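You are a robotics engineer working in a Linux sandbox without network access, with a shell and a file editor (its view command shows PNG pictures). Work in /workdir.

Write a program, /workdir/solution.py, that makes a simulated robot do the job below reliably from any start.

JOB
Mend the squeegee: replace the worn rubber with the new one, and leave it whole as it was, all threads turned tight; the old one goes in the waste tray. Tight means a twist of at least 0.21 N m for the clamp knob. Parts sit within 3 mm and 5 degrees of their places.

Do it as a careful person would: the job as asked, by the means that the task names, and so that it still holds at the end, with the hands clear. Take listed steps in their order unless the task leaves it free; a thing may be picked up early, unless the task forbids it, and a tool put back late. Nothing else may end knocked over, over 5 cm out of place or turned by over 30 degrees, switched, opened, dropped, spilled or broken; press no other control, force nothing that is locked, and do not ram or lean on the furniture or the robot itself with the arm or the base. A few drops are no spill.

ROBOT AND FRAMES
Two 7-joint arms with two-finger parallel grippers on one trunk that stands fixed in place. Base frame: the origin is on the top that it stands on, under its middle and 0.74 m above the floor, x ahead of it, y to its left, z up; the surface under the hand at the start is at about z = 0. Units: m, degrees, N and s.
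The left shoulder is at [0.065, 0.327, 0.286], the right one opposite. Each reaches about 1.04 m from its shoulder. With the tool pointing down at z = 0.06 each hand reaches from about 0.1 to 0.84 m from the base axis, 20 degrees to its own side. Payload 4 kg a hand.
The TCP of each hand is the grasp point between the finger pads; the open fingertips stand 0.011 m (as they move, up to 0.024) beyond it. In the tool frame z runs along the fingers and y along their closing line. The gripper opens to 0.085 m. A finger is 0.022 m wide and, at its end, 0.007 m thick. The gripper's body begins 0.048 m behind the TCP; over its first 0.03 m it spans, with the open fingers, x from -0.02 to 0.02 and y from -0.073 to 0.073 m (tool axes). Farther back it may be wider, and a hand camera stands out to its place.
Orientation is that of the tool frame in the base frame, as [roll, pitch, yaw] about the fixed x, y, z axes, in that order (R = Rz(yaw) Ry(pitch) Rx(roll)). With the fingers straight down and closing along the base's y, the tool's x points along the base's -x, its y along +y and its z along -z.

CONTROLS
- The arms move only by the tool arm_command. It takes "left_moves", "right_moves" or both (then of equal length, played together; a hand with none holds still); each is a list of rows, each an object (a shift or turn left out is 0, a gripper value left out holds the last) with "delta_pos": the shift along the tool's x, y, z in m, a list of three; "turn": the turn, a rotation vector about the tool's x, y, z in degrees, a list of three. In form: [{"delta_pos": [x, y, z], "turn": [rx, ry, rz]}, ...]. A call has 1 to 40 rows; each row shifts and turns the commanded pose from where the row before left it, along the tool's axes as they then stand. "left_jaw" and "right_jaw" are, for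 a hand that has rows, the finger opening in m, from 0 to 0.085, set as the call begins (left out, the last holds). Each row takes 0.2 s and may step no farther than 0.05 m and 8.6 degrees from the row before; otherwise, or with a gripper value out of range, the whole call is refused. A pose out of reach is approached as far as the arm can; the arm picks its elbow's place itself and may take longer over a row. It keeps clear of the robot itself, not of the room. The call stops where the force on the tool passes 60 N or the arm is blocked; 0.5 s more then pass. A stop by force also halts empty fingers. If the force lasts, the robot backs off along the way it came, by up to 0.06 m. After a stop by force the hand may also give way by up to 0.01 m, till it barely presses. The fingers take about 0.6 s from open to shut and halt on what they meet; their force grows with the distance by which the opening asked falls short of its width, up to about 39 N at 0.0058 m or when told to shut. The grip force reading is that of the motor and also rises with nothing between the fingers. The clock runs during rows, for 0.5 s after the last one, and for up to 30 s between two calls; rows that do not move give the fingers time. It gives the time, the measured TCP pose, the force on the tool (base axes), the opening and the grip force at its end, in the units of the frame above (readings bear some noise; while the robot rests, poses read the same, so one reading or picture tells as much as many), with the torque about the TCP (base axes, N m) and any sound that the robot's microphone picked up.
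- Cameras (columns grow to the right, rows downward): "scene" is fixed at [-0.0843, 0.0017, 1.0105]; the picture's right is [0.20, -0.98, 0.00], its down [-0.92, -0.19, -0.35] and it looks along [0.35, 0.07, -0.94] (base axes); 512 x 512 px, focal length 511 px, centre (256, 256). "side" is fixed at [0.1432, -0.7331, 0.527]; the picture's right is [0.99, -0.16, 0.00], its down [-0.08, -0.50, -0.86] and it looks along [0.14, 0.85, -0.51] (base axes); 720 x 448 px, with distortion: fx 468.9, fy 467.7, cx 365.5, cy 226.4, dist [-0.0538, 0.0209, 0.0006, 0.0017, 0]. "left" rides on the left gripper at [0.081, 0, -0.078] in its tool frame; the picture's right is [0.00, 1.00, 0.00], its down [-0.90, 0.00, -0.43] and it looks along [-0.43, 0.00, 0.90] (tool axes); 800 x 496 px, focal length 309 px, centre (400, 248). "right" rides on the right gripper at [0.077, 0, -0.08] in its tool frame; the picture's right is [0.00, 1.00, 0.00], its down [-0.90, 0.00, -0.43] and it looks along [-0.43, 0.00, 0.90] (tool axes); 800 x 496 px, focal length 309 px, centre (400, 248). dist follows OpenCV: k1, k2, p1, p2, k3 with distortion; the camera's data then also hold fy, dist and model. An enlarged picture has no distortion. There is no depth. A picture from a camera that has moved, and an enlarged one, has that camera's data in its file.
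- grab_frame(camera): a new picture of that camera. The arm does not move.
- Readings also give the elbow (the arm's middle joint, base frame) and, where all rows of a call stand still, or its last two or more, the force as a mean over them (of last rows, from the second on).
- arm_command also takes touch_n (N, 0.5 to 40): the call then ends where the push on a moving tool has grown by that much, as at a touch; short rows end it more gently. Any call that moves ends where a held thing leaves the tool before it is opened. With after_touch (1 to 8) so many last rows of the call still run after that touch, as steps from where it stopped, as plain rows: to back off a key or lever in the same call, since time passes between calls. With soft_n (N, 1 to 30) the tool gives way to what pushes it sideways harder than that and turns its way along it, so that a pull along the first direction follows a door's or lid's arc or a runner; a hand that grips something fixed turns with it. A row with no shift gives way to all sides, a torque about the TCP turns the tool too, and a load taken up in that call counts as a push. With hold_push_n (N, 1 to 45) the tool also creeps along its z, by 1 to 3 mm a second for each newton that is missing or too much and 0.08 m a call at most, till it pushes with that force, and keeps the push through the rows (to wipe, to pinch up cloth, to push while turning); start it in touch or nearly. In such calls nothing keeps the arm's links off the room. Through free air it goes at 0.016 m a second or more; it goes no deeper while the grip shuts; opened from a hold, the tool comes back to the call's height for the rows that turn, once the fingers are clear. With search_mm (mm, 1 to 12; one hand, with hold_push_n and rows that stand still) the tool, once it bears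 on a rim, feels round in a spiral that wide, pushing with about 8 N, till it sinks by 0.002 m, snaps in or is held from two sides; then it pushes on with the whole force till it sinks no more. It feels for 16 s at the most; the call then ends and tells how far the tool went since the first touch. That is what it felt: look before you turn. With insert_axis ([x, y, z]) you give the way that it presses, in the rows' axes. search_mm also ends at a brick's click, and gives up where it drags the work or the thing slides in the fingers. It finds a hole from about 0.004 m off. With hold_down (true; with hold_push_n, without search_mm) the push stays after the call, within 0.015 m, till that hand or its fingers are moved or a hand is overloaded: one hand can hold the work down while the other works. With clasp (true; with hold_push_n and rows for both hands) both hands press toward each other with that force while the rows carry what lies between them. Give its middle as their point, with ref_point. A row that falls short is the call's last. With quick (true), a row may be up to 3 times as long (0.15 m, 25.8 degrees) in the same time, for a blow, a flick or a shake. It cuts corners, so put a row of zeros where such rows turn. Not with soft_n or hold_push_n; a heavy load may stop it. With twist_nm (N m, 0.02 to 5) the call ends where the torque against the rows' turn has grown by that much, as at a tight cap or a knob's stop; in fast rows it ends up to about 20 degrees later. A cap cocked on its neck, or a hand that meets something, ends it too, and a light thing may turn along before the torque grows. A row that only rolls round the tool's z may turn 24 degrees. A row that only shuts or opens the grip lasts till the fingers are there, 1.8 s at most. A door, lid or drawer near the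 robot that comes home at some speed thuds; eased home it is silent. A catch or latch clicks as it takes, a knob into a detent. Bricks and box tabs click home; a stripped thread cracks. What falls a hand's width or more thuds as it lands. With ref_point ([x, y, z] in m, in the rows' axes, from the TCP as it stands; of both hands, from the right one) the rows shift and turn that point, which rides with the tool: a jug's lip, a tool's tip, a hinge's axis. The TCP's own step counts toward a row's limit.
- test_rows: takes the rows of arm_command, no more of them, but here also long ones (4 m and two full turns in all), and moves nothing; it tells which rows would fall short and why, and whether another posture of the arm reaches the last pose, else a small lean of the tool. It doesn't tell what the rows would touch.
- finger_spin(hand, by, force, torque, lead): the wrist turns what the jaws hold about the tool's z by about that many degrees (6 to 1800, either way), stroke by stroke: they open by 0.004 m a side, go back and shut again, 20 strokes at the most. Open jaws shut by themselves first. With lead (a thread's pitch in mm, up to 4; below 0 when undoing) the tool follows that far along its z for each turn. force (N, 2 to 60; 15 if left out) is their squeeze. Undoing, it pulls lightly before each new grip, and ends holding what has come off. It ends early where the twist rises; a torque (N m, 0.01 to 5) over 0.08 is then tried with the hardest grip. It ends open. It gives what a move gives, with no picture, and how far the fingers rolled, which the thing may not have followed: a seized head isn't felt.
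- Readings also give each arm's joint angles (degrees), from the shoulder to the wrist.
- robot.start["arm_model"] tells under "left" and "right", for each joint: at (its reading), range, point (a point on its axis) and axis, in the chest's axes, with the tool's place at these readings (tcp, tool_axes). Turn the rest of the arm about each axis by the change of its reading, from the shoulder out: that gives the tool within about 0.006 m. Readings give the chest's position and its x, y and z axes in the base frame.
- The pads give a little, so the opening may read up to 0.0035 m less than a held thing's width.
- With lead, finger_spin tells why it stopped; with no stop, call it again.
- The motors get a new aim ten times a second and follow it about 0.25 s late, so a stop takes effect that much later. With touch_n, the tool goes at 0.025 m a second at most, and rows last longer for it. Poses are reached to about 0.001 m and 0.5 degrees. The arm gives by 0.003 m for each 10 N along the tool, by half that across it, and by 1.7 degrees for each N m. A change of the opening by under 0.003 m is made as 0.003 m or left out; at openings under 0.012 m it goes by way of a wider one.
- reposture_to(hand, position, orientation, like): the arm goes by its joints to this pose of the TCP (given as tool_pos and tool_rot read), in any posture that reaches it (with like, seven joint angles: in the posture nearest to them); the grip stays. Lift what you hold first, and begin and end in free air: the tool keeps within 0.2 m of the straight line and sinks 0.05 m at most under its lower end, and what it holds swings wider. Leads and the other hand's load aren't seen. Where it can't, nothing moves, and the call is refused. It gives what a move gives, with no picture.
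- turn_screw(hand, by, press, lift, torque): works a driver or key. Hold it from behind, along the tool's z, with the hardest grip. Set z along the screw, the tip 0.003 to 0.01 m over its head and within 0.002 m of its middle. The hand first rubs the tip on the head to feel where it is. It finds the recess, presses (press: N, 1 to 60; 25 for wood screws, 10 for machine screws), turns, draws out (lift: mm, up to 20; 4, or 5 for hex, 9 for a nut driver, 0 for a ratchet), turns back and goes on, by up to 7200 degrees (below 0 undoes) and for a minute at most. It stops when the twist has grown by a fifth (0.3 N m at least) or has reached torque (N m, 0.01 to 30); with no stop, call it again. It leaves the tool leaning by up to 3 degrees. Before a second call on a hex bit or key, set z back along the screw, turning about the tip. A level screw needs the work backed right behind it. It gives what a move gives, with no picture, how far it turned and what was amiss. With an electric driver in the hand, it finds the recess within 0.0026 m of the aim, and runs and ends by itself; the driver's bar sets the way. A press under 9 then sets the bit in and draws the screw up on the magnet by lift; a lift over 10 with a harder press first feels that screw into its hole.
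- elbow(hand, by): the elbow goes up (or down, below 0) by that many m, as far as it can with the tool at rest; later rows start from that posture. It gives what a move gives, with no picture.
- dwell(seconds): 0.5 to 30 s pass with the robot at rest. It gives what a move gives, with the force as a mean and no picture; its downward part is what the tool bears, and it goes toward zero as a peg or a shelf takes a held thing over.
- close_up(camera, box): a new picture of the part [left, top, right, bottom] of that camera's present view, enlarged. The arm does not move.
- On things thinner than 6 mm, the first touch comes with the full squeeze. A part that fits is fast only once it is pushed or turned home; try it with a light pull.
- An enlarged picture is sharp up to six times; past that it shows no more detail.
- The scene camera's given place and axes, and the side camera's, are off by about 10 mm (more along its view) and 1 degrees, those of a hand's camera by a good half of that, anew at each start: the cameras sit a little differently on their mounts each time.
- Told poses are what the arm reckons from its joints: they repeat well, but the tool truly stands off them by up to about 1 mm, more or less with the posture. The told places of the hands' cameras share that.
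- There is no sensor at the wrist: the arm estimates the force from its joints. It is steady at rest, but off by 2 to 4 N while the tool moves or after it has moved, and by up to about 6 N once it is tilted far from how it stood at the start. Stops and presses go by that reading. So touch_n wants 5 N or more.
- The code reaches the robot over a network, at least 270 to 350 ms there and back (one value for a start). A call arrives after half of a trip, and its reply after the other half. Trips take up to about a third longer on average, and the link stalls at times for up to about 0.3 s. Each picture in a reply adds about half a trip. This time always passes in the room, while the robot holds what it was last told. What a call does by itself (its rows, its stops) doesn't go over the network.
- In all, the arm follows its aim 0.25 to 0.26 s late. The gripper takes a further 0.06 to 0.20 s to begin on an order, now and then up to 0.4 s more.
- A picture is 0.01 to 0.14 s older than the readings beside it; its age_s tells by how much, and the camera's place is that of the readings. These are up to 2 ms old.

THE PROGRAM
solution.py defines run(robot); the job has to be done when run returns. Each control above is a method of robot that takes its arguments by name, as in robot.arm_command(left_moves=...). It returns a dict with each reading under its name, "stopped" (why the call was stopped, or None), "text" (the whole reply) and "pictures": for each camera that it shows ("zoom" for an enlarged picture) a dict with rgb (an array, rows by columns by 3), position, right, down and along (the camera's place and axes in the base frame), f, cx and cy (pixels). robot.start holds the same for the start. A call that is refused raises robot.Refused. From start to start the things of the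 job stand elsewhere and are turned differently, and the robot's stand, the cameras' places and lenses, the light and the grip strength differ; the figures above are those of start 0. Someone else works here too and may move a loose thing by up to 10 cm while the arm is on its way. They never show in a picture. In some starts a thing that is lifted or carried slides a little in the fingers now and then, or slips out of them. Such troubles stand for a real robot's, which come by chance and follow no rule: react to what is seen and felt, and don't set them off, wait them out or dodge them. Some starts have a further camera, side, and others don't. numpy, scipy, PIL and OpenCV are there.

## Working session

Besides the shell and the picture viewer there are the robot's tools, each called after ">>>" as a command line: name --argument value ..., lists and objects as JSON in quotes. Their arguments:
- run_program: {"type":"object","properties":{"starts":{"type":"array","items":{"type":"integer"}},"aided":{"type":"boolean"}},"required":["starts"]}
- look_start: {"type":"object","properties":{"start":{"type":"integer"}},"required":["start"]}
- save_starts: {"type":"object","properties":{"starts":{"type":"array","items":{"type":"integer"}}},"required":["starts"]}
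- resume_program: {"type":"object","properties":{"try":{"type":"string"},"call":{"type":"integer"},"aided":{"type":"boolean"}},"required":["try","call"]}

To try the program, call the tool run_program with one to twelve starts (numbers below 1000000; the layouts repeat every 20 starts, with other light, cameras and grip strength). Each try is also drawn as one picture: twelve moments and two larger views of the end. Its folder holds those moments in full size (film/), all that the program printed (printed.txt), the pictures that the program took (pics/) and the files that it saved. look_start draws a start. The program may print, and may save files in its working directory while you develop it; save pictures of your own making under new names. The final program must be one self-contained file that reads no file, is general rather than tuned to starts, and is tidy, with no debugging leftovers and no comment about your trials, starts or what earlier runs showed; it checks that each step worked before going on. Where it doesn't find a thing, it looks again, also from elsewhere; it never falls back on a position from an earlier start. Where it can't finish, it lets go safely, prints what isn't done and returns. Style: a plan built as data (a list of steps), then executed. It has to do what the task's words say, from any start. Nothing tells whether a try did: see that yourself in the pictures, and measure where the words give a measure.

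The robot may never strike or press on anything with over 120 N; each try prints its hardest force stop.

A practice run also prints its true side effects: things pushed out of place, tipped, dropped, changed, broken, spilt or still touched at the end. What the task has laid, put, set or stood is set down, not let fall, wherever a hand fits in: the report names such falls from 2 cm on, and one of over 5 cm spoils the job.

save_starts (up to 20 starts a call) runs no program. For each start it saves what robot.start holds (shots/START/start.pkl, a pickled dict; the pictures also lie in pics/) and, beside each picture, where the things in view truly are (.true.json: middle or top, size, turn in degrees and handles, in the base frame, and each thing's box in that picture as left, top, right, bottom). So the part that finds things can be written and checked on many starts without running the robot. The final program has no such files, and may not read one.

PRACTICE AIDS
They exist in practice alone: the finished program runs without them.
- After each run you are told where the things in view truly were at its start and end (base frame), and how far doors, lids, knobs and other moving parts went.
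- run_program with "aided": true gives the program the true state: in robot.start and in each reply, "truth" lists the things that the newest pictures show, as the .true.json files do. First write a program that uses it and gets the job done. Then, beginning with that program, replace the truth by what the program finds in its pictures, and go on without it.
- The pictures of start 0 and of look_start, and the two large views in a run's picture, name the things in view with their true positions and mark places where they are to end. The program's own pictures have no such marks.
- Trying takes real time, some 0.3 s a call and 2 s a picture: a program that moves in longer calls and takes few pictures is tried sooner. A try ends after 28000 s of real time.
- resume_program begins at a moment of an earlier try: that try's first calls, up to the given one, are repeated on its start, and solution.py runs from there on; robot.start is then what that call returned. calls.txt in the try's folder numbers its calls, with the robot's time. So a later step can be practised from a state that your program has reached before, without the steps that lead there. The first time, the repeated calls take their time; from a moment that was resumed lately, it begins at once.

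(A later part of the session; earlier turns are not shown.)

```bash
cd /workdir && wc -l src/*.py dev/*.py && cat build.sh && cat src/a_parts.py && cat dev/harness.py
```

```text
   170 src/a_parts.py
   321 src/b_vision.py
   182 src/c_motion.py
   443 src/d_job.py
   253 src/e_steps.py
   167 dev/aided.py
    30 dev/col.py
   113 dev/harness.py
    63 dev/lib.py
    13 dev/mont.py
    13 dev/p1.py
    16 dev/p2.py
    46 dev/p3.py
    53 dev/p4.py
    47 dev/p5.py
    13 dev/p6.py
    19 dev/p7.py
    16 dev/t1.py
    13 dev/t2.py
    25 dev/t3.py
     9 dev/t4.py
    33 dev/t5.py
    47 dev/t6.py
    10 dev/t7.py
    13 dev/t8.py
    20 dev/tools.py
    61 dev/v0.py
  2209 total
#!/bin/bash
# build.sh [dev [state-file|-] [test-file]]
cd /workdir; cat src/a_parts.py src/b_vision.py src/c_motion.py src/d_job.py src/e_steps.py > solution.py
[ "$1" = dev ] && cat dev/harness.py >> solution.py
[ -n "$2" ] && [ "$2" != - ] && echo "_RESUME = '$(base64 -w0 $2)'" >> solution.py
[ -n "$3" ] && cat $3 >> solution.py
python3 -m py_compile solution.py && wc -l solution.py
"""Mend the squeegee: take it apart, swap the rubber and clamp it together again.

Lengths are in metres and angles in degrees, in the robot's base frame. The squeegee's own
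frame has x along it and y from the rubber towards the holder's back wall.
"""
from collections import namedtuple
from functools import lru_cache
from itertools import product

import cv2
import numpy as np
from scipy.ndimage import gaussian_filter1d
from scipy.optimize import least_squares
from scipy.spatial import ConvexHull
from scipy.spatial.transform import Rotation

# ------------------------------------------------------------------------------------ the things

# A flat, oblong thing. Its colour is a range of log(red / green) and of log(blue / green), its
# tint is the mix of channels in which it stands out, and its fray is the width of a ragged edge.
Slab = namedtuple("Slab", "name length width thickness colour tint fray", defaults=(None, None, 0.0))

NEW_RUBBER = Slab("new rubber", 0.2, 0.05, 0.01, ((-9, -0.42), (-9, -0.2)), (-0.5, 1, -0.5))
WORN_RUBBER = Slab("worn rubber", 0.2, 0.05, 0.01, ((-0.42, 0.03), (-9, -0.33)), (-0.5, 1, -0.5), 0.006)
BAR = Slab("clamp bar", 0.2, 0.057, 0.005, ((0.85, 9), (-9, 0.03)), (1, -1, 0))
TRAY = Slab("waste tray", 0.26, 0.13, 0.03, ((0.65, 9), (-0.1, 9)), (1, -1, 0))
FIXTURE = Slab("fixture", 0.3, 0.115, 0.02, ((-9, -0.06), (0.16, 9)))
KNOB = Slab("knob", 0.032, 0.032, 0.021)
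REST = Slab("rest", 0.17, 0.07, 0.014)
BLOCK = Slab("block on the bar", 0.045, 0.016, 0.016)
BRASS = (0.03, 0.6), (-9, -0.58)

# How a part is gripped: its width there, the opening on the way in, how far the fingertips go
# below its top and how far off its middle they take it.
Grip = namedtuple("Grip", "width opening depth aside")

KNOB_GRIP = Grip(0.031, 0.046, 0.0125, 0.0)
BAR_GRIP = Grip(0.014, 0.04, -0.002, 0.008)
RUBBER_GRIP = Grip(0.048, 0.066, 0.009, 0.008)

STUD_X, STUD_Y, STUD_TOP, STUD_TIP_RADIUS = 0.066, 0.008, 0.049, 0.00205
FIXTURE_Y = -0.011
SLOT_Y, SLOT_TOP = -0.0303, 0.03
BAR_Y, BAR_TOP = -0.006, 0.0345
KNOB_TOP, KNOB_LOOSE_TOP, KNOB_HEAD, RING_RADIUS = 0.055, 0.0615, 0.012, 0.00445
THREAD_PITCH, THREAD_ANGLE, TIGHT_NM = 0.001, 2160, 0.21
TRAY_FLOOR = 0.004

# The fixture with the bare holder as boxes: x, y, top, length and width.
FIXTURE_BOXES = ((0, FIXTURE_Y, 0.031, FIXTURE.length, FIXTURE.width), (0, FIXTURE_Y, 0.01, 0.35, 0.03),
                 (0, 0.03, 0.04, 0.2, 0.01), (-STUD_X, STUD_Y, STUD_TOP, 0.004, 0.004),
                 (STUD_X, STUD_Y, STUD_TOP, 0.004, 0.004))

UP = np.array([0.0, 0.0, 1.0])


class Trouble(Exception):
    """A step did not work."""


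def unit(angle):
    return np.array([np.cos(np.radians(angle)), np.sin(np.radians(angle)), 0.0])


def heading(vector):
    return np.degrees(np.arctan2(vector[1], vector[0]))


def wrap(angle, period=360):
    return (angle + period / 2) % period - period / 2


def at(point, z):
    return np.array([point[0], point[1], z])


def apart(a, b):
    """The level distance between two points."""
    return np.hypot(a[0] - b[0], a[1] - b[1])


@lru_cache(maxsize=4096)
def rotation(yaw, pitch, roll):
    return Rotation.from_euler("ZXY", [yaw, roll, pitch], degrees=True).as_matrix()


class Place(namedtuple("Place", "p yaw pitch roll", defaults=(0.0, 0.0))):
    """A point, a heading and the slopes along and across that heading.

    For a thing, the point is the middle of its top and x runs along it. For a tool, the point is
    the TCP, x is the way its camera looks and z runs up the fingers. The yaw is not wrapped, so
    it also tells how far the wrist is wound.
    """

    @classmethod
    def of(cls, p, axes, near_yaw):
        yaw, roll, pitch = Rotation.from_matrix(axes).as_euler("ZXY", degrees=True)
        return cls(p, near_yaw + wrap(yaw - near_yaw), pitch, roll)

    @property
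    def axes(self):
        return rotation(self.yaw, self.pitch, self.roll)

    @property
    def slope(self):
        return np.degrees(np.arccos(np.clip(self.axes[2, 2], -1, 1)))

    def point(self, x, y, z=0.0):
        return self.p + self.axes @ [x, y, z]

    def points(self, local):
        return self.p + local @ self.axes.T

    def local(self, points):
        return (points - self.p) @ self.axes

    def carrying(self, inner):
        """The place of something that is given in this frame."""
        return Place.of(self.point(*inner.p), self.axes @ inner.axes, self.yaw + inner.yaw)

    def inverse(self):
        return Place.of(-self.p @ self.axes, self.axes.T, -self.yaw)

    def headed(self, yaw):
        """The same oblong, described from the end whose heading is nearest to this one."""
        halves = round((yaw - self.yaw) / 180)
        sign = -1 if halves % 2 else 1
        return Place(self.p, self.yaw + 180 * halves, sign * self.pitch, sign * self.roll)

    def shifted(self, shift):
        return self._replace(p=self.p + shift)

    def backed(self, distance):
        return self._replace(p=self.point(0, 0, distance))

    def turned(self, angle):
        return self._replace(yaw=self.yaw + angle)

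    def raised(self, z):
        return self._replace(p=at(self.p, max(self.p[2], z)))

    def angle_to(self, other):
        return np.linalg.norm(np.subtract(self[1:], other[1:]))

    def near(self, other, distance, angle):
        return np.linalg.norm(self.p - other.p) < distance and self.angle_to(other) < angle

    def way_to(self, other, step, turn):
        """Places on the straight way to another, no farther apart than a step and a turn."""
        count = int(max(np.linalg.norm(other.p - self.p) / step, self.angle_to(other) / turn)) + 1
        return [Place(*[old + (new - old) * index / count for old, new in zip(self, other)])
                for index in range(1, count + 1)]


class Box(namedtuple("Box", "place length width")):
    """An oblong block that reaches from the bench up to its place."""

    @property
    def corners(self):
        return self.place.points(np.array(list(product((-0.5, 0.5), (-0.5, 0.5), (0,)))) * [self.length, self.width, 0])

    def gap(self, points):
        """How far points lie beside it."""
        beyond = np.abs(self.place.local(points)[..., :2]) - [self.length / 2, self.width / 2]
        return np.linalg.norm(np.maximum(beyond, 0), axis=-1)


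def headroom(points, boxes, margin):
    """How high points are over the bench and over the boxes that come within a margin of them."""
    return points[..., 2] - np.max([(box.gap(points) < margin) * box.place.p[2] for box in boxes], axis=0)


# ==== DEV HARNESS ====
import time as _time, pickle as _pickle, traceback as _tb, builtins as _b, io as _io, zlib as _zlib, base64 as _b64
np.set_printoptions(precision=1, suppress=True, linewidth=200)
_log = open('log.txt', 'w')
_S = dict(t=0, truth={}, n=0, step=0)
_RESUME = None
_TEST = None
def L(*a):
    _b.print(f"[{_S['t']:.0f} #{_S['n']}]", *a, file=_log, flush=True)
def print(*a):
    L('##', *a)
    if str(a[0]).startswith(('  ', 'Not', 'The')): _b.print(f"[{_S['t']:.0f} s, step {_S['step']}]", *a)
def _truth(part, place):
    name = 'clamp knob' if part.shape is KNOB else part.name
    ts = _S['truth'].get(name)
    return ts and min(ts, key=lambda t: apart(t['centre'], place.p))
def _err(part, place=None):
    place = place or part.place
    t = _truth(part, place)
    s = f"{part.name} at {place.p * 1e3} ypr {place.yaw:.1f} {place.pitch:.1f} {place.roll:.1f}" + ' ASKEW' * part.askew
    c = place.point(0, 0, {KNOB: -.0105, BAR: .0055, TRAY: -.015}.get(part.shape, -.005))
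    return s if not t else s + f" ERR {(c - t['centre']) * 1e3} {wrap(place.yaw - t['yaw'], 180):.1f} tilt {t.get('tilt')}"
class _Robot:
    def __init__(s, r): s.r, s.start, s.Refused = r, r.start, r.Refused
    def __getattr__(s, name):
        def call(**k):
            try: rep = getattr(s.r, name)(**k)
            except s.r.Refused as e:
                L('REFUSED', name, e); raise
            _S['n'] += 1; _S['t'] = rep.get('t', _S['t'])
            if rep.get('truth'):
                for n in {t['name'] for t in rep['truth']}: _S['truth'][n] = [t for t in rep['truth'] if t['name'] == n and 'centre' in t]
            extra = ' | '.join(l for l in rep['text'].split('\n') if not l.startswith(('t:', 'left_', 'right_', 'chest', 'left joints', 'right joints')))
            extra = extra.replace("the force on the tool changed by as much as was asked; the commanded pose now lies on the row's line, as far along as the tool got", 'touch')
            if extra and name not in ('grab_frame', 'close_up') and 'every row is in reach' not in extra: L('  >', name, extra[:260])
            return rep
        return call
def _wrap(cls, name, after):
    old = getattr(cls, name)
    def new(self, *a, **k):
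        r = old(self, *a, **k)
        try: after(self, r, *a, **k)
        except Exception as e: L('log error', name, repr(e))
        return r
    setattr(cls, name, new)
def _save(hand, view, *a, **k):
    keep = dict(view.__dict__); keep['rgb'] = view.rgb.astype(np.uint8); keep['tool'] = (tuple(view.tool[0]), view.tool[1])
    _pickle.dump(dict(view=keep, truth=_S['truth'], around=a), open(f"w{_S['n']:04d}.pkl", 'wb'))
_holder = lambda s: (s.holder.p * 1e3, f'{s.holder.yaw:.2f}', [(t['centre'], t['yaw']) for t in _S['truth'].get('squeegee holder', [])])
_off = lambda h, pose: ((h.pose.p - pose.p) * 1e3, np.subtract(h.pose[1:], pose[1:]))
_wrap(Hand, 'look', _save)
_wrap(Hand, 'settle', lambda h, r, pose: L('  settle', *_off(h, pose)))
_wrap(Hand, 'lower', lambda h, r, pose, *a: L('  lower', *_off(h, pose)))
_wrap(Bench, 'sight', lambda s, r, part: L('  sight', _err(part) if r else part.name + ' NONE'))
_wrap(Bench, 'spot', lambda s, r, part, *a: L('  spot', _err(part) if r else part.name + ' NONE'))
_wrap(Bench, 'see_in_hand', lambda s, r, part, **k: L(f'  in hand w={s.hand.opening}', part.in_tool.p * 1e3, np.array(part.in_tool[1:]), _err(part, s.hand.pose.carrying(part.in_tool))))
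_wrap(Bench, 'choose', lambda s, r, *a: L(f'  choose {r.hand.name} cost {r.cost:.1f}', *[(np.round(p.p * 1e3).tolist(), *[round(float(v)) for v in p[1:]]) for p in (r.take, r.put)]))
_wrap(Bench, 'measure_holder', lambda s, r, *a: L('  holder', *_holder(s)))
_wrap(Mending, 'calibrate', lambda s, r: L('  cal', *_holder(s), [h.correction * 1e3 for h in s.hands], s.scene_error * 1e3))
_old_stud = find_stud
def find_stud(view, near, *a):
    r = _old_stud(view, near, *a); L('  stud', *([None] if r is None else (r * 1e3, (r - near) * 1e3))); return r
_old_roll = Hand.roll
def _roll(h, angle, jaw=None, rise=0.0):
    _old_roll(h, angle, jaw, rise)
    if jaw is None or jaw == 0:
        ks = _S['truth'].get('clamp knob'); k = ks and min(ks, key=lambda t: apart(t['centre'], h.pose.p))
        _S.setdefault('rolls', []).append((round(angle, 1), h.twist, h.opening, k and k['yaw']))
Hand.roll = _roll
def _rolls(s, r, *a):
    L('  rolls', ' '.join(f'{a:g}:{t:.2f}:{w * 1e3:.1f}:{y}' for a, t, w, y in _S.pop('rolls', [])))
_wrap(Mending, 'tighten', _rolls); _wrap(Mending, 'take_off', _rolls)
class _P(_pickle.Pickler):
    def persistent_id(s, o):
        if isinstance(o, _Robot): return ('robot',)
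        if isinstance(o, (type, Slab, Grip)):
            for k, v in globals().items():
                if v is o and not k.startswith('_'): return ('g', k)
class _U(_pickle.Unpickler):
    def persistent_load(s, i): return _S['robot'] if i[0] == 'robot' else globals()[i[1]]
def _dump(job):
    f = _io.BytesIO(); rgb = job.scene and job.scene.rgb
    if job.scene: job.scene.rgb = rgb.astype(np.uint8)
    _P(f).dump((job, _S['step'], _S['n']))
    if job.scene: job.scene.rgb = rgb
    open(f"state{_S['n']:04d}.z", 'wb').write(_zlib.compress(f.getvalue()))
_old_attempt = attempt
def attempt(job, action, *arguments):
    if action.__name__ != 'let_go': _dump(job); L('  state', _S['step'], action.__name__)
    return _old_attempt(job, action, *arguments)
_old_perform = perform
def perform(job, step):
    _S['step'] += 1
    return _old_perform(job, step)
_run = run
def run(robot):
    t0 = _time.time(); _S['robot'] = robot = _Robot(robot)
    try:
        if _RESUME:
            job, step, _S['n'] = _U(_io.BytesIO(_zlib.decompress(_b64.b64decode(_RESUME)))).load()
            job.scene.rgb = job.scene.rgb.astype(np.float32); _S['step'] = step - 1
            if _TEST: _TEST(job)
            else:
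                for s in make_plan(job)[step - 1:]:
                    print(s.aim)
                    if not perform(job, s): print('Not done', s.aim); break
        elif _TEST: _TEST(Mending(robot))
        else: _run(robot)
    except Exception:
        L(_tb.format_exc()); _b.print(_tb.format_exc())
    _b.print('real', round(_time.time() - t0), 'robot', _S['t'])
```

```bash
cd /workdir && cat src/b_vision.py
```

```text
# ---------------------------------------------------------------------------------------- seeing

# How freely a fit may depart from its guess in x, y, z, yaw, pitch and roll.
LEVEL = np.array([1, 1, 2e-6, 1e3, 2e-3, 2e-3])
HELD = np.array([1, 1, 0.02, 1e3, 10, 2e-3])
FREE = np.array([1, 1, 0.02, 1e3, 10, 10])


def fingertip(opening):
    """How far the fingertips stand beyond the TCP."""
    return np.sqrt(0.057 ** 2 - (opening / 2 - 0.006) ** 2) - 0.033


class View:
    """A picture with its camera; for a hand's camera also the tool's pose and opening."""

    def __init__(self, picture, correction=np.zeros(6)):
        self.rgb = picture["rgb"].astype(np.float32)
        self.focal = picture["f"]
        self.centre = np.array([picture["cx"], picture["cy"]]) - 0.5
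        told = np.array([picture["right"], picture["down"], picture["along"]]).T
        self.told = Rotation.from_matrix(told).as_matrix(), np.array(picture["position"])
        self.tool = None
        self.correct(correction)

    def correct(self, correction):
        """Turn and shift the camera on its mount."""
        axes, eye = self.told
        self.axes = axes @ Rotation.from_rotvec(correction[:3]).as_matrix()
        self.eye = eye + axes @ correction[3:]

    def pixel(self, points):
        seen = (points - self.eye) @ self.axes
        return self.centre + self.focal * seen[..., :2] / np.maximum(seen[..., 2:], 1e-3)

    def ray(self, pixels):
        slope = (pixels - self.centre) / self.focal
        return np.concatenate([slope, np.ones_like(slope[..., :1])], -1) @ self.axes.T

    def on_level(self, pixels, z):
        ray = self.ray(pixels)
        return self.eye + ray * (z - self.eye[2]) / np.minimum(ray[..., 2:], -0.05)

    def relevel(self, points, z):
        """Where the lines of sight to these points meet another level."""
        return self.on_level(self.pixel(points), z)

    def sample(self, points):
        pixels = self.pixel(points).astype(np.float32)
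        return cv2.remap(self.rgb, pixels[..., 0], pixels[..., 1], cv2.INTER_LINEAR)

    def shows(self, points):
        """Which points lie in the picture and not behind the fingers."""
        pixels = self.pixel(points)
        shown = np.all((pixels > 2) & (pixels < np.array(self.rgb.shape[1::-1]) - 3), axis=-1)
        if self.tool:
            pose, opening = self.tool
            eye, points = pose.local(self.eye), pose.local(points)
            for face in (-0.013, 0.013):
                share = (face - eye[0]) / np.maximum(points[..., 0] - eye[0], 1e-6)
                _, y, z = np.moveaxis(eye + share[..., None] * (points - eye), -1, 0)
                solid = ((np.abs(y) > opening / 2 - 0.002) | (z > 0.044)) & (np.abs(y) < 0.08)
                shown &= ~((share < 1.02) & solid & (z > -fingertip(opening) - 0.004))
        return shown

    def mask(self, colour):
        return has_colour(cv2.GaussianBlur(self.rgb, (0, 0), 0.8), colour)


def has_colour(rgb, colour):
    logs = np.log(rgb + 4)
    (red_low, red_high), (blue_low, blue_high) = colour
    red, blue = logs[..., 0] - logs[..., 1], logs[..., 2] - logs[..., 1]
    return (red > red_low) & (red < red_high) & (blue > blue_low) & (blue < blue_high)


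def lattice(place, half_length, half_width, spacing):
    x = np.arange(-half_length, half_length + spacing / 2, spacing)
    y = np.arange(-half_width, half_width + spacing / 2, spacing)
    return place.points(np.stack(np.broadcast_arrays(x[None, :], y[:, None], 0.0), axis=-1))


def edge_offsets(view, points, normals, reach, tint):
    """Where along each normal the tint falls most steeply, and how steeply."""
    steps = np.linspace(-reach, reach, 41)
    profile = view.sample(points[:, None] + normals[:, None] * steps[None, :, None]) @ np.array(tint, float)
    fall = -gaussian_filter1d(profile, 2.0, axis=1, order=1, mode="nearest")
    peak = fall.argmax(axis=1)[:, None]
    weight = np.maximum(fall - 0.5 * fall.max(axis=1, keepdims=True), 0) * (np.abs(np.arange(41) - peak) <= 6)
    return (weight * steps).sum(axis=1) / (weight.sum(axis=1) + 1e-9), fall.max(axis=1)


def blobs(view, slab, level, join=0.004):
    """Patches of a slab's colour as (place, length, width), supposing that they lie at this level."""
    size = 2 * int(join * view.focal / (view.eye[2] - level) / 2) + 1
    mask = cv2.morphologyEx(view.mask(slab.colour).astype(np.uint8), cv2.MORPH_OPEN, np.ones((2, 2), np.uint8))
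    mask = cv2.morphologyEx(mask, cv2.MORPH_CLOSE, np.ones((size, size), np.uint8))
    found = []
    for contour in cv2.findContours(mask, cv2.RETR_EXTERNAL, cv2.CHAIN_APPROX_NONE)[0]:
        if len(contour) < 30:
            continue
        outline = view.on_level(contour[:, 0] - 0.5, level)[:, :2].astype(np.float32)
        middle, sides, angle = cv2.minAreaRect(outline)
        if min(sides) > 0.015 and max(sides) > 0.04:
            found.append((Place(at(middle, level), angle + 90 * (sides[1] > sides[0])), max(sides), min(sides)))
    return found


def slab_outline(slab):
    """Points round a slab's top, their normals and their sides: front, one end, back, other end."""
    along, across = np.linspace(-0.46, 0.46, 40) * slab.length, np.linspace(-0.36, 0.36, 16) * slab.width
    outline, normals, sides = [], [], []
    for sign, y in ((-1, slab.fray - slab.width / 2), (1, slab.width / 2)):
        outline += [(x, y, 0) for x in along] + [(sign * slab.length / 2, y, 0) for y in across]
        normals += [(0, sign, 0)] * len(along) + [(sign, 0, 0)] * len(across)
        sides += [1 + sign] * len(along) + [2 + sign] * len(across)
    return np.array(outline), np.array(normals, float), np.array(sides)


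def fit_slab(view, slab, guess, leeway, ends=True):
    """Fit the outline of a slab's top to the picture; None unless the outline is really there."""
    outline, normals, sides = slab_outline(slab)
    weights = np.where((sides == 0) & (slab.fray > 0), 0.2, 1.0)
    start, place = np.hstack(guess), guess

    for reach in (0.012, 0.005, 0.002):
        points, outward = place.points(outline), normals @ place.axes.T
        offsets, steepness = edge_offsets(view, points, outward, reach, slab.tint)
        shown = view.shows(points)
        used = shown & (steepness > 0.3)
        if used.sum() < 25:
            return None
        rays = view.ray(view.pixel(points + outward * offsets[:, None]))[used]

        def misses(values):
            trial = Place(values[:3], *values[3:])
            eye, ways = trial.local(view.eye), rays @ trial.axes
            return ((eye - ways * (eye[2] / ways[:, 2:]) - outline[used]) * normals[used]).sum(axis=1) * weights[used]

        fit = least_squares(lambda values: np.r_[misses(values), (values - start) / leeway * 2e-4] * 8 / reach,
                            np.hstack(place), loss="cauchy", x_scale=[1e-3] * 3 + [0.5] * 3, max_nfev=40)
        place = Place(fit.x[:3], *fit.x[3:])

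    good = np.abs(misses(fit.x)) < max(0.0006, 0.7 * np.linalg.norm(place.p - view.eye) / view.focal)
    counts = np.bincount(sides[used][good], minlength=4)
    whole = min(counts[0], counts[2]) >= 8 and (max(counts[1], counts[3]) >= 7 or not ends)
    return place if whole and good.sum() > 0.62 * shown.sum() else None


def rough_slabs(view, slab, level):
    """Patches of about a slab's size, of which a part may be hidden."""
    return [place for place, length, width in blobs(view, slab, level)
            if 0.55 < length / slab.length < 1.35 and 0.6 < width / slab.width < 1.45]


def find_slab(view, slab, last):
    """A slab near where it last was, however it lies now; or None."""
    guesses, level = [last], last.p[2]
    for rough, length, _ in sorted(blobs(view, slab, level), key=lambda blob: apart(blob[0].p, last.p)):
        rough, height = rough.headed(last.yaw), view.eye[2] - (view.eye[2] - level) * slab.length / length
        if -0.01 < height < 0.09:
            guesses.append(Place(view.relevel(rough.p, height), rough.yaw))
        guesses += [Place(rough.point(end * (slab.length - length) / 2, 0), rough.yaw) for end in (-1, 1)]
    for roll, guess in product((0,) if slab is TRAY else (0, -30, 30), guesses):
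        place = fit_slab(view, slab, guess._replace(roll=guess.roll + roll), LEVEL if slab is TRAY else FREE)
        if place and -0.005 < place.p[2] < 0.08 and place.slope < 50 and apart(place.p, last.p) < 0.15:
            return place
    return None


def bar_heading(view, bar):
    """The bar's place, headed so that its holes lie on the side of its y."""
    dips = []
    for side in (1, -1):
        spots = np.array([[bar.point(end * x, side * (STUD_Y - BAR_Y)) for x in (STUD_X, 0.085)] for end in (-1, 1)])
        redness = view.sample(spots) @ np.array(BAR.tint, float)
        dips.append(((1 - redness[:, 0] / np.maximum(redness[:, 1], 1)) * view.shows(spots).all(axis=1)).max())
    return bar if dips[0] > dips[1] else bar.headed(bar.yaw + 180)


def fit_circle(view, centre, radius, reach, tint):
    """The middle and radius of a bright disc, and the part of its rim that was seen."""
    normals = np.array([unit(angle) for angle in np.arange(0, 360, 7.5)])
    for _ in range(2):
        offsets, steepness = edge_offsets(view, centre + normals * radius, normals, reach, tint)
        fit = least_squares(lambda v: (normals[:, :2] @ v[:2] + v[2] - offsets) / 1e-4, np.zeros(3),
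                            loss="cauchy", x_scale=1e-3)
        centre = centre + at(fit.x, 0)
    return centre, radius + fit.x[2], np.mean((np.abs(fit.fun) < 3) & (steepness > 0.3))


def annulus(inner, outer, spacing):
    half = int(outer / spacing) + 1
    radii = np.hypot(*np.mgrid[-half:half + 1, -half:half + 1]) * spacing
    kernel = ((radii >= inner) & (radii < outer)).astype(np.float32)
    return kernel / kernel.sum()


def find_rings(view, near, reach):
    """The brass rings of upright knobs whose tops are about level with a point, the clearest first."""
    spacing = 0.0004 if reach < 0.06 else 0.0007
    points = lattice(Place(near, 0), reach + 0.012, reach + 0.012, spacing)
    rgb = view.sample(points)
    brass = rgb[..., :2].min(axis=-1) - rgb[..., 2]
    ring, head = annulus(0.0032, 0.0044, spacing), annulus(0.0062, 0.0108, spacing)
    score = cv2.filter2D(brass, -1, ring) - 2 * cv2.filter2D(np.abs(brass), -1, head)
    score[cv2.filter2D(rgb[..., 0], -1, ring) < 1.4 * cv2.filter2D(rgb[..., 0], -1, head)] = 0
    found = []
    while score.max() > 5 and len(found) < 4:
        peak = points[np.unravel_index(score.argmax(), score.shape)]
        score[np.linalg.norm(points - peak, axis=-1) < 0.015] = 0
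        centre, radius, seen = fit_circle(view, peak, RING_RADIUS, 0.0014, (0.6, 0.4, 0))
        if seen > 0.6 and abs(radius - RING_RADIUS) < 0.0007:
            found.append(centre)
    return found


def patches(mask, size):
    """The convex patches of a mask that are wider than a size, as (middle, area), in cells."""
    mask = cv2.morphologyEx(mask.astype(np.uint8), cv2.MORPH_OPEN, np.ones((size, size), np.uint8))
    contours = cv2.findContours(mask, cv2.RETR_EXTERNAL, cv2.CHAIN_APPROX_NONE)[0]
    moments = [cv2.moments(cv2.convexHull(contour)) for contour in contours]
    return [(np.array([each["m10"], each["m01"]]) / each["m00"], each["m00"]) for each in moments if each["m00"]]


def find_hubs(view, near, reach):
    """Knobs that show their brass hub, as the middles of head and hub, about level with a point."""
    spacing, half = 0.0005, reach + 0.03
    points = lattice(Place(near, 0), half, half, spacing)
    rgb, shown = cv2.GaussianBlur(view.sample(points), (0, 0), 1.0), view.shows(points)
    brass = has_colour(rgb, BRASS) & shown
    found = []
    for hub, hub_area in patches(brass, 5):
        if not 25e-6 < hub_area * spacing ** 2 < 400e-6:
            continue
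        distance = np.linalg.norm(points - points[0, 0] - at(hub * spacing, 0), axis=-1)
        dark = rgb.max(axis=-1) < 0.5 * np.median(rgb[..., 0][brass & (distance < 0.008)])
        dark &= has_colour(rgb, ((-0.3, 0.3), (-0.4, 0.25))) & shown & (distance < 0.032)
        head, head_area = max(patches(dark, 7), key=lambda patch: patch[1], default=(None, 0))
        if 250e-6 < head_area * spacing ** 2 < 1600e-6:
            found.append([points[0, 0] + at(middle * spacing, 0) for middle in (head, hub)])
    return found


def crossing(views, points):
    """Where the lines of sight of two views to their points meet, and by how much they miss."""
    first, second = [point - view.eye for view, point in zip(views, points)]
    lengths = np.linalg.lstsq(np.c_[first, -second], views[1].eye - views[0].eye, rcond=None)[0]
    one, other = views[0].eye + first * lengths[0], views[1].eye + second * lengths[1]
    return (one + other) / 2, np.linalg.norm(one - other)


def find_knobs(views, near, reach):
    """The knobs near a point that two views agree on: upright, on their side or upside down."""
    found = []
    for pair in product(*[find_hubs(view, near, reach) for view in views]):
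        (head, miss), (hub, _) = [crossing(views, points) for points in zip(*pair)]
        if miss < 0.004 and -0.002 < head[2] < 0.08 and np.linalg.norm(hub - head) < 0.022:
            offset = np.mean([view.relevel(seen[1], head[2]) - view.relevel(seen[0], head[2])
                              for view, seen in zip(views, pair)], axis=0)
            found.append(Place(head, heading(-offset), 180 if hub[2] - head[2] > 0.007 else 90).backed(KNOB_HEAD / 2))
    levels = (near[2], KNOB.thickness, 0.045, KNOB_LOOSE_TOP)
    for rings in product(*[[ring for z in levels for ring in find_rings(view, at(near, z), reach)] for view in views]):
        top, miss = crossing(views, rings)
        if miss < 0.0015 and 0.015 < top[2] < 0.08 and all(apart(top, other.p) > 0.015 for other in found):
            found.append(Place(top, 0.0))
    return found


def find_stud(view, near, reach=0.004):
    """The bright tip of a stud, or None."""
    spacing = 0.0002
    points = lattice(Place(near, 0), reach + 0.004, reach + 0.004, spacing)
    grey = view.sample(points)[..., 1]
    rim = annulus(STUD_TIP_RADIUS + 0.0001, STUD_TIP_RADIUS + 0.0008, spacing)
    tip = cv2.filter2D(grey, -1, annulus(0, STUD_TIP_RADIUS - 0.0003, spacing))
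    rows, columns = np.indices(rim.shape) - len(rim) // 2
    quarters = [rim * (np.cos(np.arctan2(rows, columns) - angle) > 0.7) for angle in np.arange(8) * np.pi / 4]
    contrast = np.array([tip - cv2.filter2D(grey, -1, quarter / quarter.sum()) for quarter in quarters])
    score = (contrast.mean(axis=0) + contrast.min(axis=0)) * (np.linalg.norm(points - near, axis=-1) < reach)
    if score.max() < 5:
        return None
    peak = points[np.unravel_index(score.argmax(), score.shape)]
    centre, radius, seen = fit_circle(view, peak, STUD_TIP_RADIUS, 0.0008, (0, 1, 0))
    return centre if seen > 0.6 and abs(radius - STUD_TIP_RADIUS) < 0.0005 else None


def holder_from(ends):
    """The squeegee's frame, from the two knobs or studs in the order of its x."""
    yaw = heading(ends[1] - ends[0])
    return Place(at((ends[0] + ends[1]) / 2 - STUD_Y * unit(yaw + 90), 0), yaw)


def find_fixture(view):
    """The squeegee's frame, roughly: a blue oblong round a red bar, the rubber at its front."""
    for place, length, width in blobs(view, FIXTURE, FIXTURE.thickness, join=0.012):
        if not (0.22 < length < 0.33 and 0.085 < width < 0.145):
            continue
        for bar, bar_length, _ in blobs(view, BAR._replace(colour=((0.85, 9), (-9, 9))), BAR_TOP):
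            if apart(bar.p, place.p) < 0.04 and 0.17 < bar_length < 0.23:
                points = lattice(bar, 0.09, 0.05, 0.002)
                worn = has_colour(view.sample(points), WORN_RUBBER.colour)
                if worn.sum() > 20:
                    yaw = bar.yaw + 180 * (bar.local(points[worn])[:, 1].mean() > 0)
                    return Place(at(bar.p - BAR_Y * unit(yaw + 90), 0), wrap(yaw))
    return None


def solve_mount(sightings, knobs):
    """The correction of a camera's mount that makes all its sightings of the two knobs agree."""
    def misses(values):
        errors = []
        for view, index, pixel in sightings:
            view.correct(values[:6])
            errors += list(view.on_level(pixel, KNOB_TOP)[:2] - values[6:].reshape(2, 2)[index])
        return np.r_[np.array(errors) / 0.0003, values[:3] / 0.012, values[3:6] / 0.008]

    fit = least_squares(misses, np.r_[np.zeros(6), knobs[0][:2], knobs[1][:2]], x_scale=1e-3)
    return fit.x[:6], [at(xy, KNOB_TOP) for xy in fit.x[6:].reshape(2, 2)], np.abs(fit.fun[:-6]).max() * 0.0003
```

```bash
cd /workdir && cat src/c_motion.py && cat dev/tools.py dev/t8.py dev/t6.py
```

```text
# ---------------------------------------------------------------------------------------- moving

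SHOULDER, WRIST_LENGTH = np.array([0.065, 0.327, 0.286]), 0.3095
PERCH_RADIUS, PERCH_Z, TRAVEL_Z = 0.33, 0.36, 0.11
STROKE = 120
STILL = {"delta_pos": [0.0, 0.0, 0.0]}
FLIP = np.diag([-1.0, 1.0, -1.0])  # between the robot's tool axes and those of a Place

# Outer points of the hand's camera, the gripper's body and the wrist.
GRIPPER = np.array([(x, side * y, z) for side in (-1, 1) for x, y, z in (
    (-0.1, 0.025, 0.06), (-0.02, 0.073, 0.048), (0.02, 0.073, 0.048), (0.038, 0.02, 0.085),
    (0.045, 0.03, 0.2), (0.045, 0.03, 0.35))])


class Hand:
    """One arm with its gripper and camera. Every move starts from the measured pose."""

    def __init__(self, robot, name):
        self.robot, self.name = robot, name
        self.side = 1 if name == "left" else -1
        self.shoulder = SHOULDER * [1, self.side, 1]
        self.pose = Place(None, 0.0)
        self.correction = np.zeros(6)
        self.perched = False
        self.idle_twists = [0.0]
        self.read(robot.start)
        view = View(robot.start["pictures"][name])
        self.lens = view.focal, np.array(view.rgb.shape[1::-1])
        self.mount = self.pose.local(view.eye), self.pose.axes.T @ view.axes

    def read(self, reply):
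        """Note the readings of a reply; returns why its call was stopped, if it was."""
        axes = Rotation.from_euler("xyz", reply[f"{self.name}_tool_rot"], degrees=True).as_matrix()
        self.pose = Place.of(np.array(reply[f"{self.name}_tool_pos"]), axes @ FLIP, self.pose.yaw)
        self.opening = reply[f"{self.name}_grip_width"]
        self.twist = reply[f"{self.name}_ft_torque"][2]
        return reply.get("stopped")

    def look(self, around=None, margin=0.03):
        """A view from this hand's camera, enlarged round some points if they are given."""
        if around is None:
            picture = self.robot.grab_frame(camera=self.name)["pictures"][self.name]
        else:
            picture = self.robot.close_up(camera=self.name, box=self.box(around, margin))["pictures"]["zoom"]
        view = View(picture, self.correction)
        axes = view.told[0] @ self.mount[1].T
        self.pose = Place.of(view.told[1] - axes @ self.mount[0], axes, self.pose.yaw)
        view.tool = self.pose, self.opening
        return view

    def box(self, points, margin):
        """The part of the picture that holds these points and a margin round them."""
        focal, size = self.lens
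        seen = (self.pose.local(np.atleast_2d(points)) - self.mount[0]) @ self.mount[1]
        seen = Rotation.from_rotvec(-self.correction[:3]).apply(seen - self.correction[3:])
        depth = np.maximum(seen[:, 2:], 0.05)
        pixels = np.clip(size / 2 + focal * seen[:, :2] / depth, 42, size - 42)
        border = np.maximum(focal * margin / depth, 42)
        corners = np.r_[np.maximum((pixels - border).min(axis=0), 0), np.minimum((pixels + border).max(axis=0), size)]
        return [int(value) for value in corners]

    def bearing(self, point):
        return heading(point - self.shoulder)

    def strain(self, pose):
        """How awkward a pose is for this arm; infinite where it is surely out of reach."""
        wrist = pose.point(0, 0, WRIST_LENGTH)
        stretch = np.linalg.norm(wrist - self.shoulder)
        wind = self.side * (pose.yaw - self.bearing(wrist)) - 180
        if not (0.245 < stretch < 0.73 and -190 < wind < 160):
            return np.inf
        return (max(0.3 - stretch, stretch - 0.68, 0) / 0.02) ** 2 + (max(-135 - wind, wind - 80, 0) / 25) ** 2

    def perch(self, bearing):
        """A pose high over everything, on a circle round the shoulder."""
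        return Place(at(self.shoulder + PERCH_RADIUS * unit(bearing), PERCH_Z), bearing + self.side * 120)

    def arc(self, first, last):
        return [self.perch(bearing) for bearing in np.linspace(first, last, int(abs(last - first) / 40) + 2)]

    def route(self, start, goal, perched):
        """The poses on the way to a goal: up, across and down."""
        if perched:
            return self.arc(self.bearing(start.p), self.bearing(goal.p)) + [goal.raised(TRAVEL_Z), goal]
        if goal._replace(p=at(goal.p, start.p[2])).near(start, 0.008, 8):
            return [goal]
        return [start.raised(TRAVEL_Z), goal.raised(TRAVEL_Z), goal]

    def rows(self, poses, step, turn=7.5):
        way = [self.pose]
        for pose in poses:
            way += way[-1].way_to(pose, step, turn)
        return [{"delta_pos": (FLIP @ old.local(new.p)).tolist(),
                 "turn": (FLIP @ Rotation.from_matrix(old.axes.T @ new.axes).as_rotvec(degrees=True)).tolist()}
                for old, new in zip(way, way[1:])]

    def can_reach(self, goals):
        """Whether the arm can visit these poses one after the other."""
        poses = [self.pose]
        for goal in goals:
            poses += self.route(poses[-1], goal, self.perched and len(poses) == 1)
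        poses = [pose for last, pose in zip(poses, poses[1:]) if not pose.near(last, 0.002, 1)]
        try:
            reply = self.robot.test_rows(**{f"{self.name}_moves": self.rows(poses, 1.0, 90) or [STILL]})
        except self.robot.Refused:
            return False
        return "fall short" not in reply["text"]

    def play(self, rows, jaw=None, **options):
        """Run rows; returns why they were stopped, if they were."""
        options[f"{self.name}_moves"] = rows
        if jaw is not None:
            options[f"{self.name}_jaw"] = jaw
        stopped = self.read(self.robot.arm_command(**options))
        if stopped and "left the tool" in stopped:
            self.opening = 0.0
            raise Trouble("what the hand held has slipped out")
        return stopped

    def play_through(self, rows, jaw=None):
        """Run rows that nothing should stop, in calls that turn by less than half a turn."""
        for first in range(0, len(rows), 22):
            stopped = self.play(rows[first:first + 22], None if first else jaw)
            if stopped:
                raise Trouble(stopped)

    def move(self, *poses, step=0.04, rests=1, jaw=None):
        self.play_through(self.rows(poses, step) + [STILL] * rests, jaw)
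        if not self.pose.near(poses[-1], 0.015, 5):
            raise Trouble(f"the {self.name} hand fell short of its goal")

    def settle(self, pose):
        """Move to a pose as exactly as the arm can."""
        for _ in range(2):
            if not self.pose.near(pose, 0.0005, 0.4):
                self.move(pose, step=0.02, rests=3)

    def travel(self, goal, jaw=None):
        poses, self.perched = self.route(self.pose, goal, self.perched), False
        for pose in poses:
            if not self.pose.near(pose, 0.004, 1):
                self.move(pose, jaw=jaw)
        if jaw is not None and abs(self.opening - jaw) > 0.003:
            self.set_jaw(jaw)

    def retire(self, bearing):
        """Go up and out of the way."""
        poses = [] if self.perched else [self.pose.raised(TRAVEL_Z)]
        for pose in poses + self.arc(self.bearing(self.pose.p), bearing):
            if not self.pose.near(pose, 0.01, 3):
                self.move(pose, step=0.045)
        self.perched = True

    def lower(self, pose, force, step):
        """Go down to a pose till something bears; returns the distance that is left."""
        left = np.linalg.norm(self.pose.p - pose.p)
        for _ in range(4):
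            self.play(self.rows([pose], step)[:40], touch_n=force)
            before, left = left, np.linalg.norm(self.pose.p - pose.p)
            if left < 0.006 or before - left < 0.001:
                break
        return left

    def set_jaw(self, opening):
        self.play([STILL], opening)

    def roll(self, angle, jaw=None, rise=0.0):
        """Turn about the tool's axis; a positive angle undoes a thread."""
        count = int(abs(angle) / 24.001) + 1
        rows = [{"delta_pos": [0.0, 0.0, -rise / count], "turn": [0.0, 0.0, -angle / count]}] * count
        self.play_through([STILL] * (jaw is not None) + rows, jaw)

    def stroke(self, angle):
        """Shut on a knob, turn it along its thread, open and go back; returns the twist that was felt."""
        self.roll(angle, 0.0, THREAD_PITCH * angle / 360)
        twist, width = self.twist, self.opening
        self.roll(-angle, KNOB_GRIP.opening - 0.004)
        if abs(width - KNOB_GRIP.width) > 0.005:
            raise Trouble("the fingers missed the knob")
        return twist
import pickle, glob, numpy as np, cv2
from PIL import Image
def load(run, pat):
    return [pickle.load(open(f,'rb')) for f in sorted(glob.glob(f'/workdir/runs/{run}/v*{pat}*.pkl'))]
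def sheet(ims, cols, sc=1.0, out='/tmp/a.png'):
    ims=[cv2.resize(np.ascontiguousarray(i if i.ndim==3 else np.dstack([i]*3)),None,fx=sc,fy=sc,interpolation=cv2.INTER_AREA if sc<1 else cv2.INTER_CUBIC) for i in ims]
    h=max(i.shape[0] for i in ims); w=max(i.shape[1] for i in ims)
    M=np.zeros((h*((len(ims)+cols-1)//cols),w*cols,3),np.uint8)
    for k,i in enumerate(ims): M[(k//cols)*h:(k//cols)*h+i.shape[0],(k%cols)*w:(k%cols)*w+i.shape[1]]=i
    Image.fromarray(M).save(out)
def src():
    return ''.join(open(f'/workdir/src/{f}.py').read() for f in ('a_parts','b_vision','c_motion','d_job','e_steps'))
def wload(run, n, View):
    d=pickle.load(open(f'/workdir/runs/{run}/w{n:04d}.pkl','rb')); v=View.__new__(View); v.__dict__.update(d['view']); v.rgb=v.rgb.astype(np.float32); v.truth=d['truth']; v.around=d['around']
    G=View.__init__.__globals__
    if len(v.tool)==3: v.tool=(G['Place'].of(v.tool[0],v.tool[1]@G['FLIP'],0),v.tool[2])
    else: v.tool=(G['Place'](*v.tool[0]),v.tool[1])
    return v
def wims(run, ns):
    return [pickle.load(open(f'/workdir/runs/{run}/w{n:04d}.pkl','rb'))['view']['rgb'] for n in ns]
from tools import *
import time
exec(src())
np.set_printoptions(precision=1,suppress=True,linewidth=170)
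def test(run,n,slab,level,dyaw=0,d=(0,0,0)):
    v=wload(run,n,View); t=v.truth[slab.name][0]; c=np.array(t['centre'])
    t0=time.time(); p=find_slab(v,slab,Place(at(c+d,level),t['yaw']+dyaw))
    print(run,n,slab.name,'tilt',t['tilt'],None if p is None else ((p.point(0,0,{BAR:.0055,TRAY:-.015}.get(slab,-.005))-c)*1e3,np.array([wrap(p.yaw-t['yaw'],180),p.pitch,p.roll])),round(time.time()-t0,2))
for n in (228,235): test('011_start0',n,WORN_RUBBER,.03)
for n in (247,251,255,262,266,273,277): test('011_start0',n,WORN_RUBBER,.01,5,(.01,.02,0))
for n in (193,199,203,211): test('011_start0',n,BAR,.03 if n<210 else .005,3,(.003,.002,0))
for n in (167,174,182,186,200): test('011_start7',n,BAR,.03 if n<180 else .005,3,(.003,.002,0))
for n in (224,243,258): test('011_start0',n,TRAY,.03,2,(.01,.01,0))
from tools import *
import json, time
exec(src())
np.set_printoptions(precision=2,suppress=True,linewidth=170)
class Mock:
    Refused=KeyError
    def __init__(s,d): s.start=d
    def grab_frame(s,camera): return s.start
Hand.can_reach=lambda s,p:True
Bench.retire=lambda s:None
paths=[]
def move(h,*poses,**k): h.pose=poses[-1]; paths.append(poses)
Hand.move=move
ims=[]
for s in range(20):
    d=pickle.load(open(f'../shots/{s}/start.pkl','rb')); T={t['name']:t for f in glob.glob(f'../shots/{s}/pics/*.true.json') for t in json.load(open(f))['things']}
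    j=Mending(Mock(d)); h=T['squeegee holder']; j.holder=Place(at(h['centre'],0),h['yaw']); j.look_at_scene(); j.scene_error=find_fixture(j.scene).p-j.holder.p
    j.hands=[hand for hand in j.both if j.holder.local(hand.shoulder)[1]<0.1]
    for hand in j.both: hand.pose=hand.perch(hand.side*75)
    for k in j.knobs: k.place=j.on_stud(k)
    j.bar.place=j.on_holder(0,BAR_Y,BAR_TOP); j.worn.place=j.on_holder(0,SLOT_Y,SLOT_TOP)
    j.new.place=Place(at(T['new rubber']['centre'],.024),T['new rubber']['yaw']); j.rest=Box(j.new.place.backed(-.01),.17,.07); j.tray.place=Place(at(T['waste']['top'],.03),T['waste']['yaw'])
    im=d['pictures']['scene']['rgb'].copy(); out=[]; t0=time.time()
    def note(t,part):
        out.append(f"{t.hand.name[0]}{t.cost:.1f}({t.take.yaw:.0f}>{t.put.yaw:.0f}/{t.take.pitch:.0f})"); t.hand.pose=t.take
        part.in_tool=t.take.inverse().carrying(part.place); j.carry(part,part.aim(t.put,t.goal))
        if s in (0,18): print('   ',part.name,[round(1e3*(p.carrying(part.in_tool).p[2]-part.shape.thickness)) for p in paths[-2]+paths[-1]])
        part.place=t.goal
    try:
        for part,sw in ((j.knobs[0],(120,0)),(j.knobs[1],(120,0)),(j.bar,(0,0))):
            t=j.plan_transfer(part,j.free_spots(part),sw); note(t,part); part.wound=0
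            c=j.scene.pixel(part.boxes()[0].corners[[0,1,3,2]]+j.scene_error); cv2.polylines(im,[c.astype(np.int32)],True,(255,255,0),1)
        note(j.plan_transfer(j.worn,[(0,j.tray.place.backed(-.016))]),j.worn)
        note(j.plan_transfer(j.new,[(0,j.on_holder(0,SLOT_Y,SLOT_TOP))]),j.new)
        note(j.plan_transfer(j.bar,[(0,j.on_holder(0,BAR_Y,BAR_TOP))]),j.bar)
        for k in j.knobs:
            keep=k.place; rs=[]
            for yaw in range(0,360,45):
                k.place=Place(at(keep.p,.015),yaw,90)
                try: t=j.plan_transfer(k,j.free_spots(k)); rs.append(f'{t.cost:.0f}/{t.tilt}')
                except Trouble: rs.append('X')
            if k is j.knobs[0]: out.append('T['+' '.join(rs)+']')
            k.place=keep
            note(j.plan_transfer(k,[(0,j.on_stud(k))],(0,-120)),k)
    except Trouble as e: out.append(str(e))
    print(s,*out,round(time.time()-t0,1)); ims.append(im[100:])
sheet(ims,5,0.75)
```

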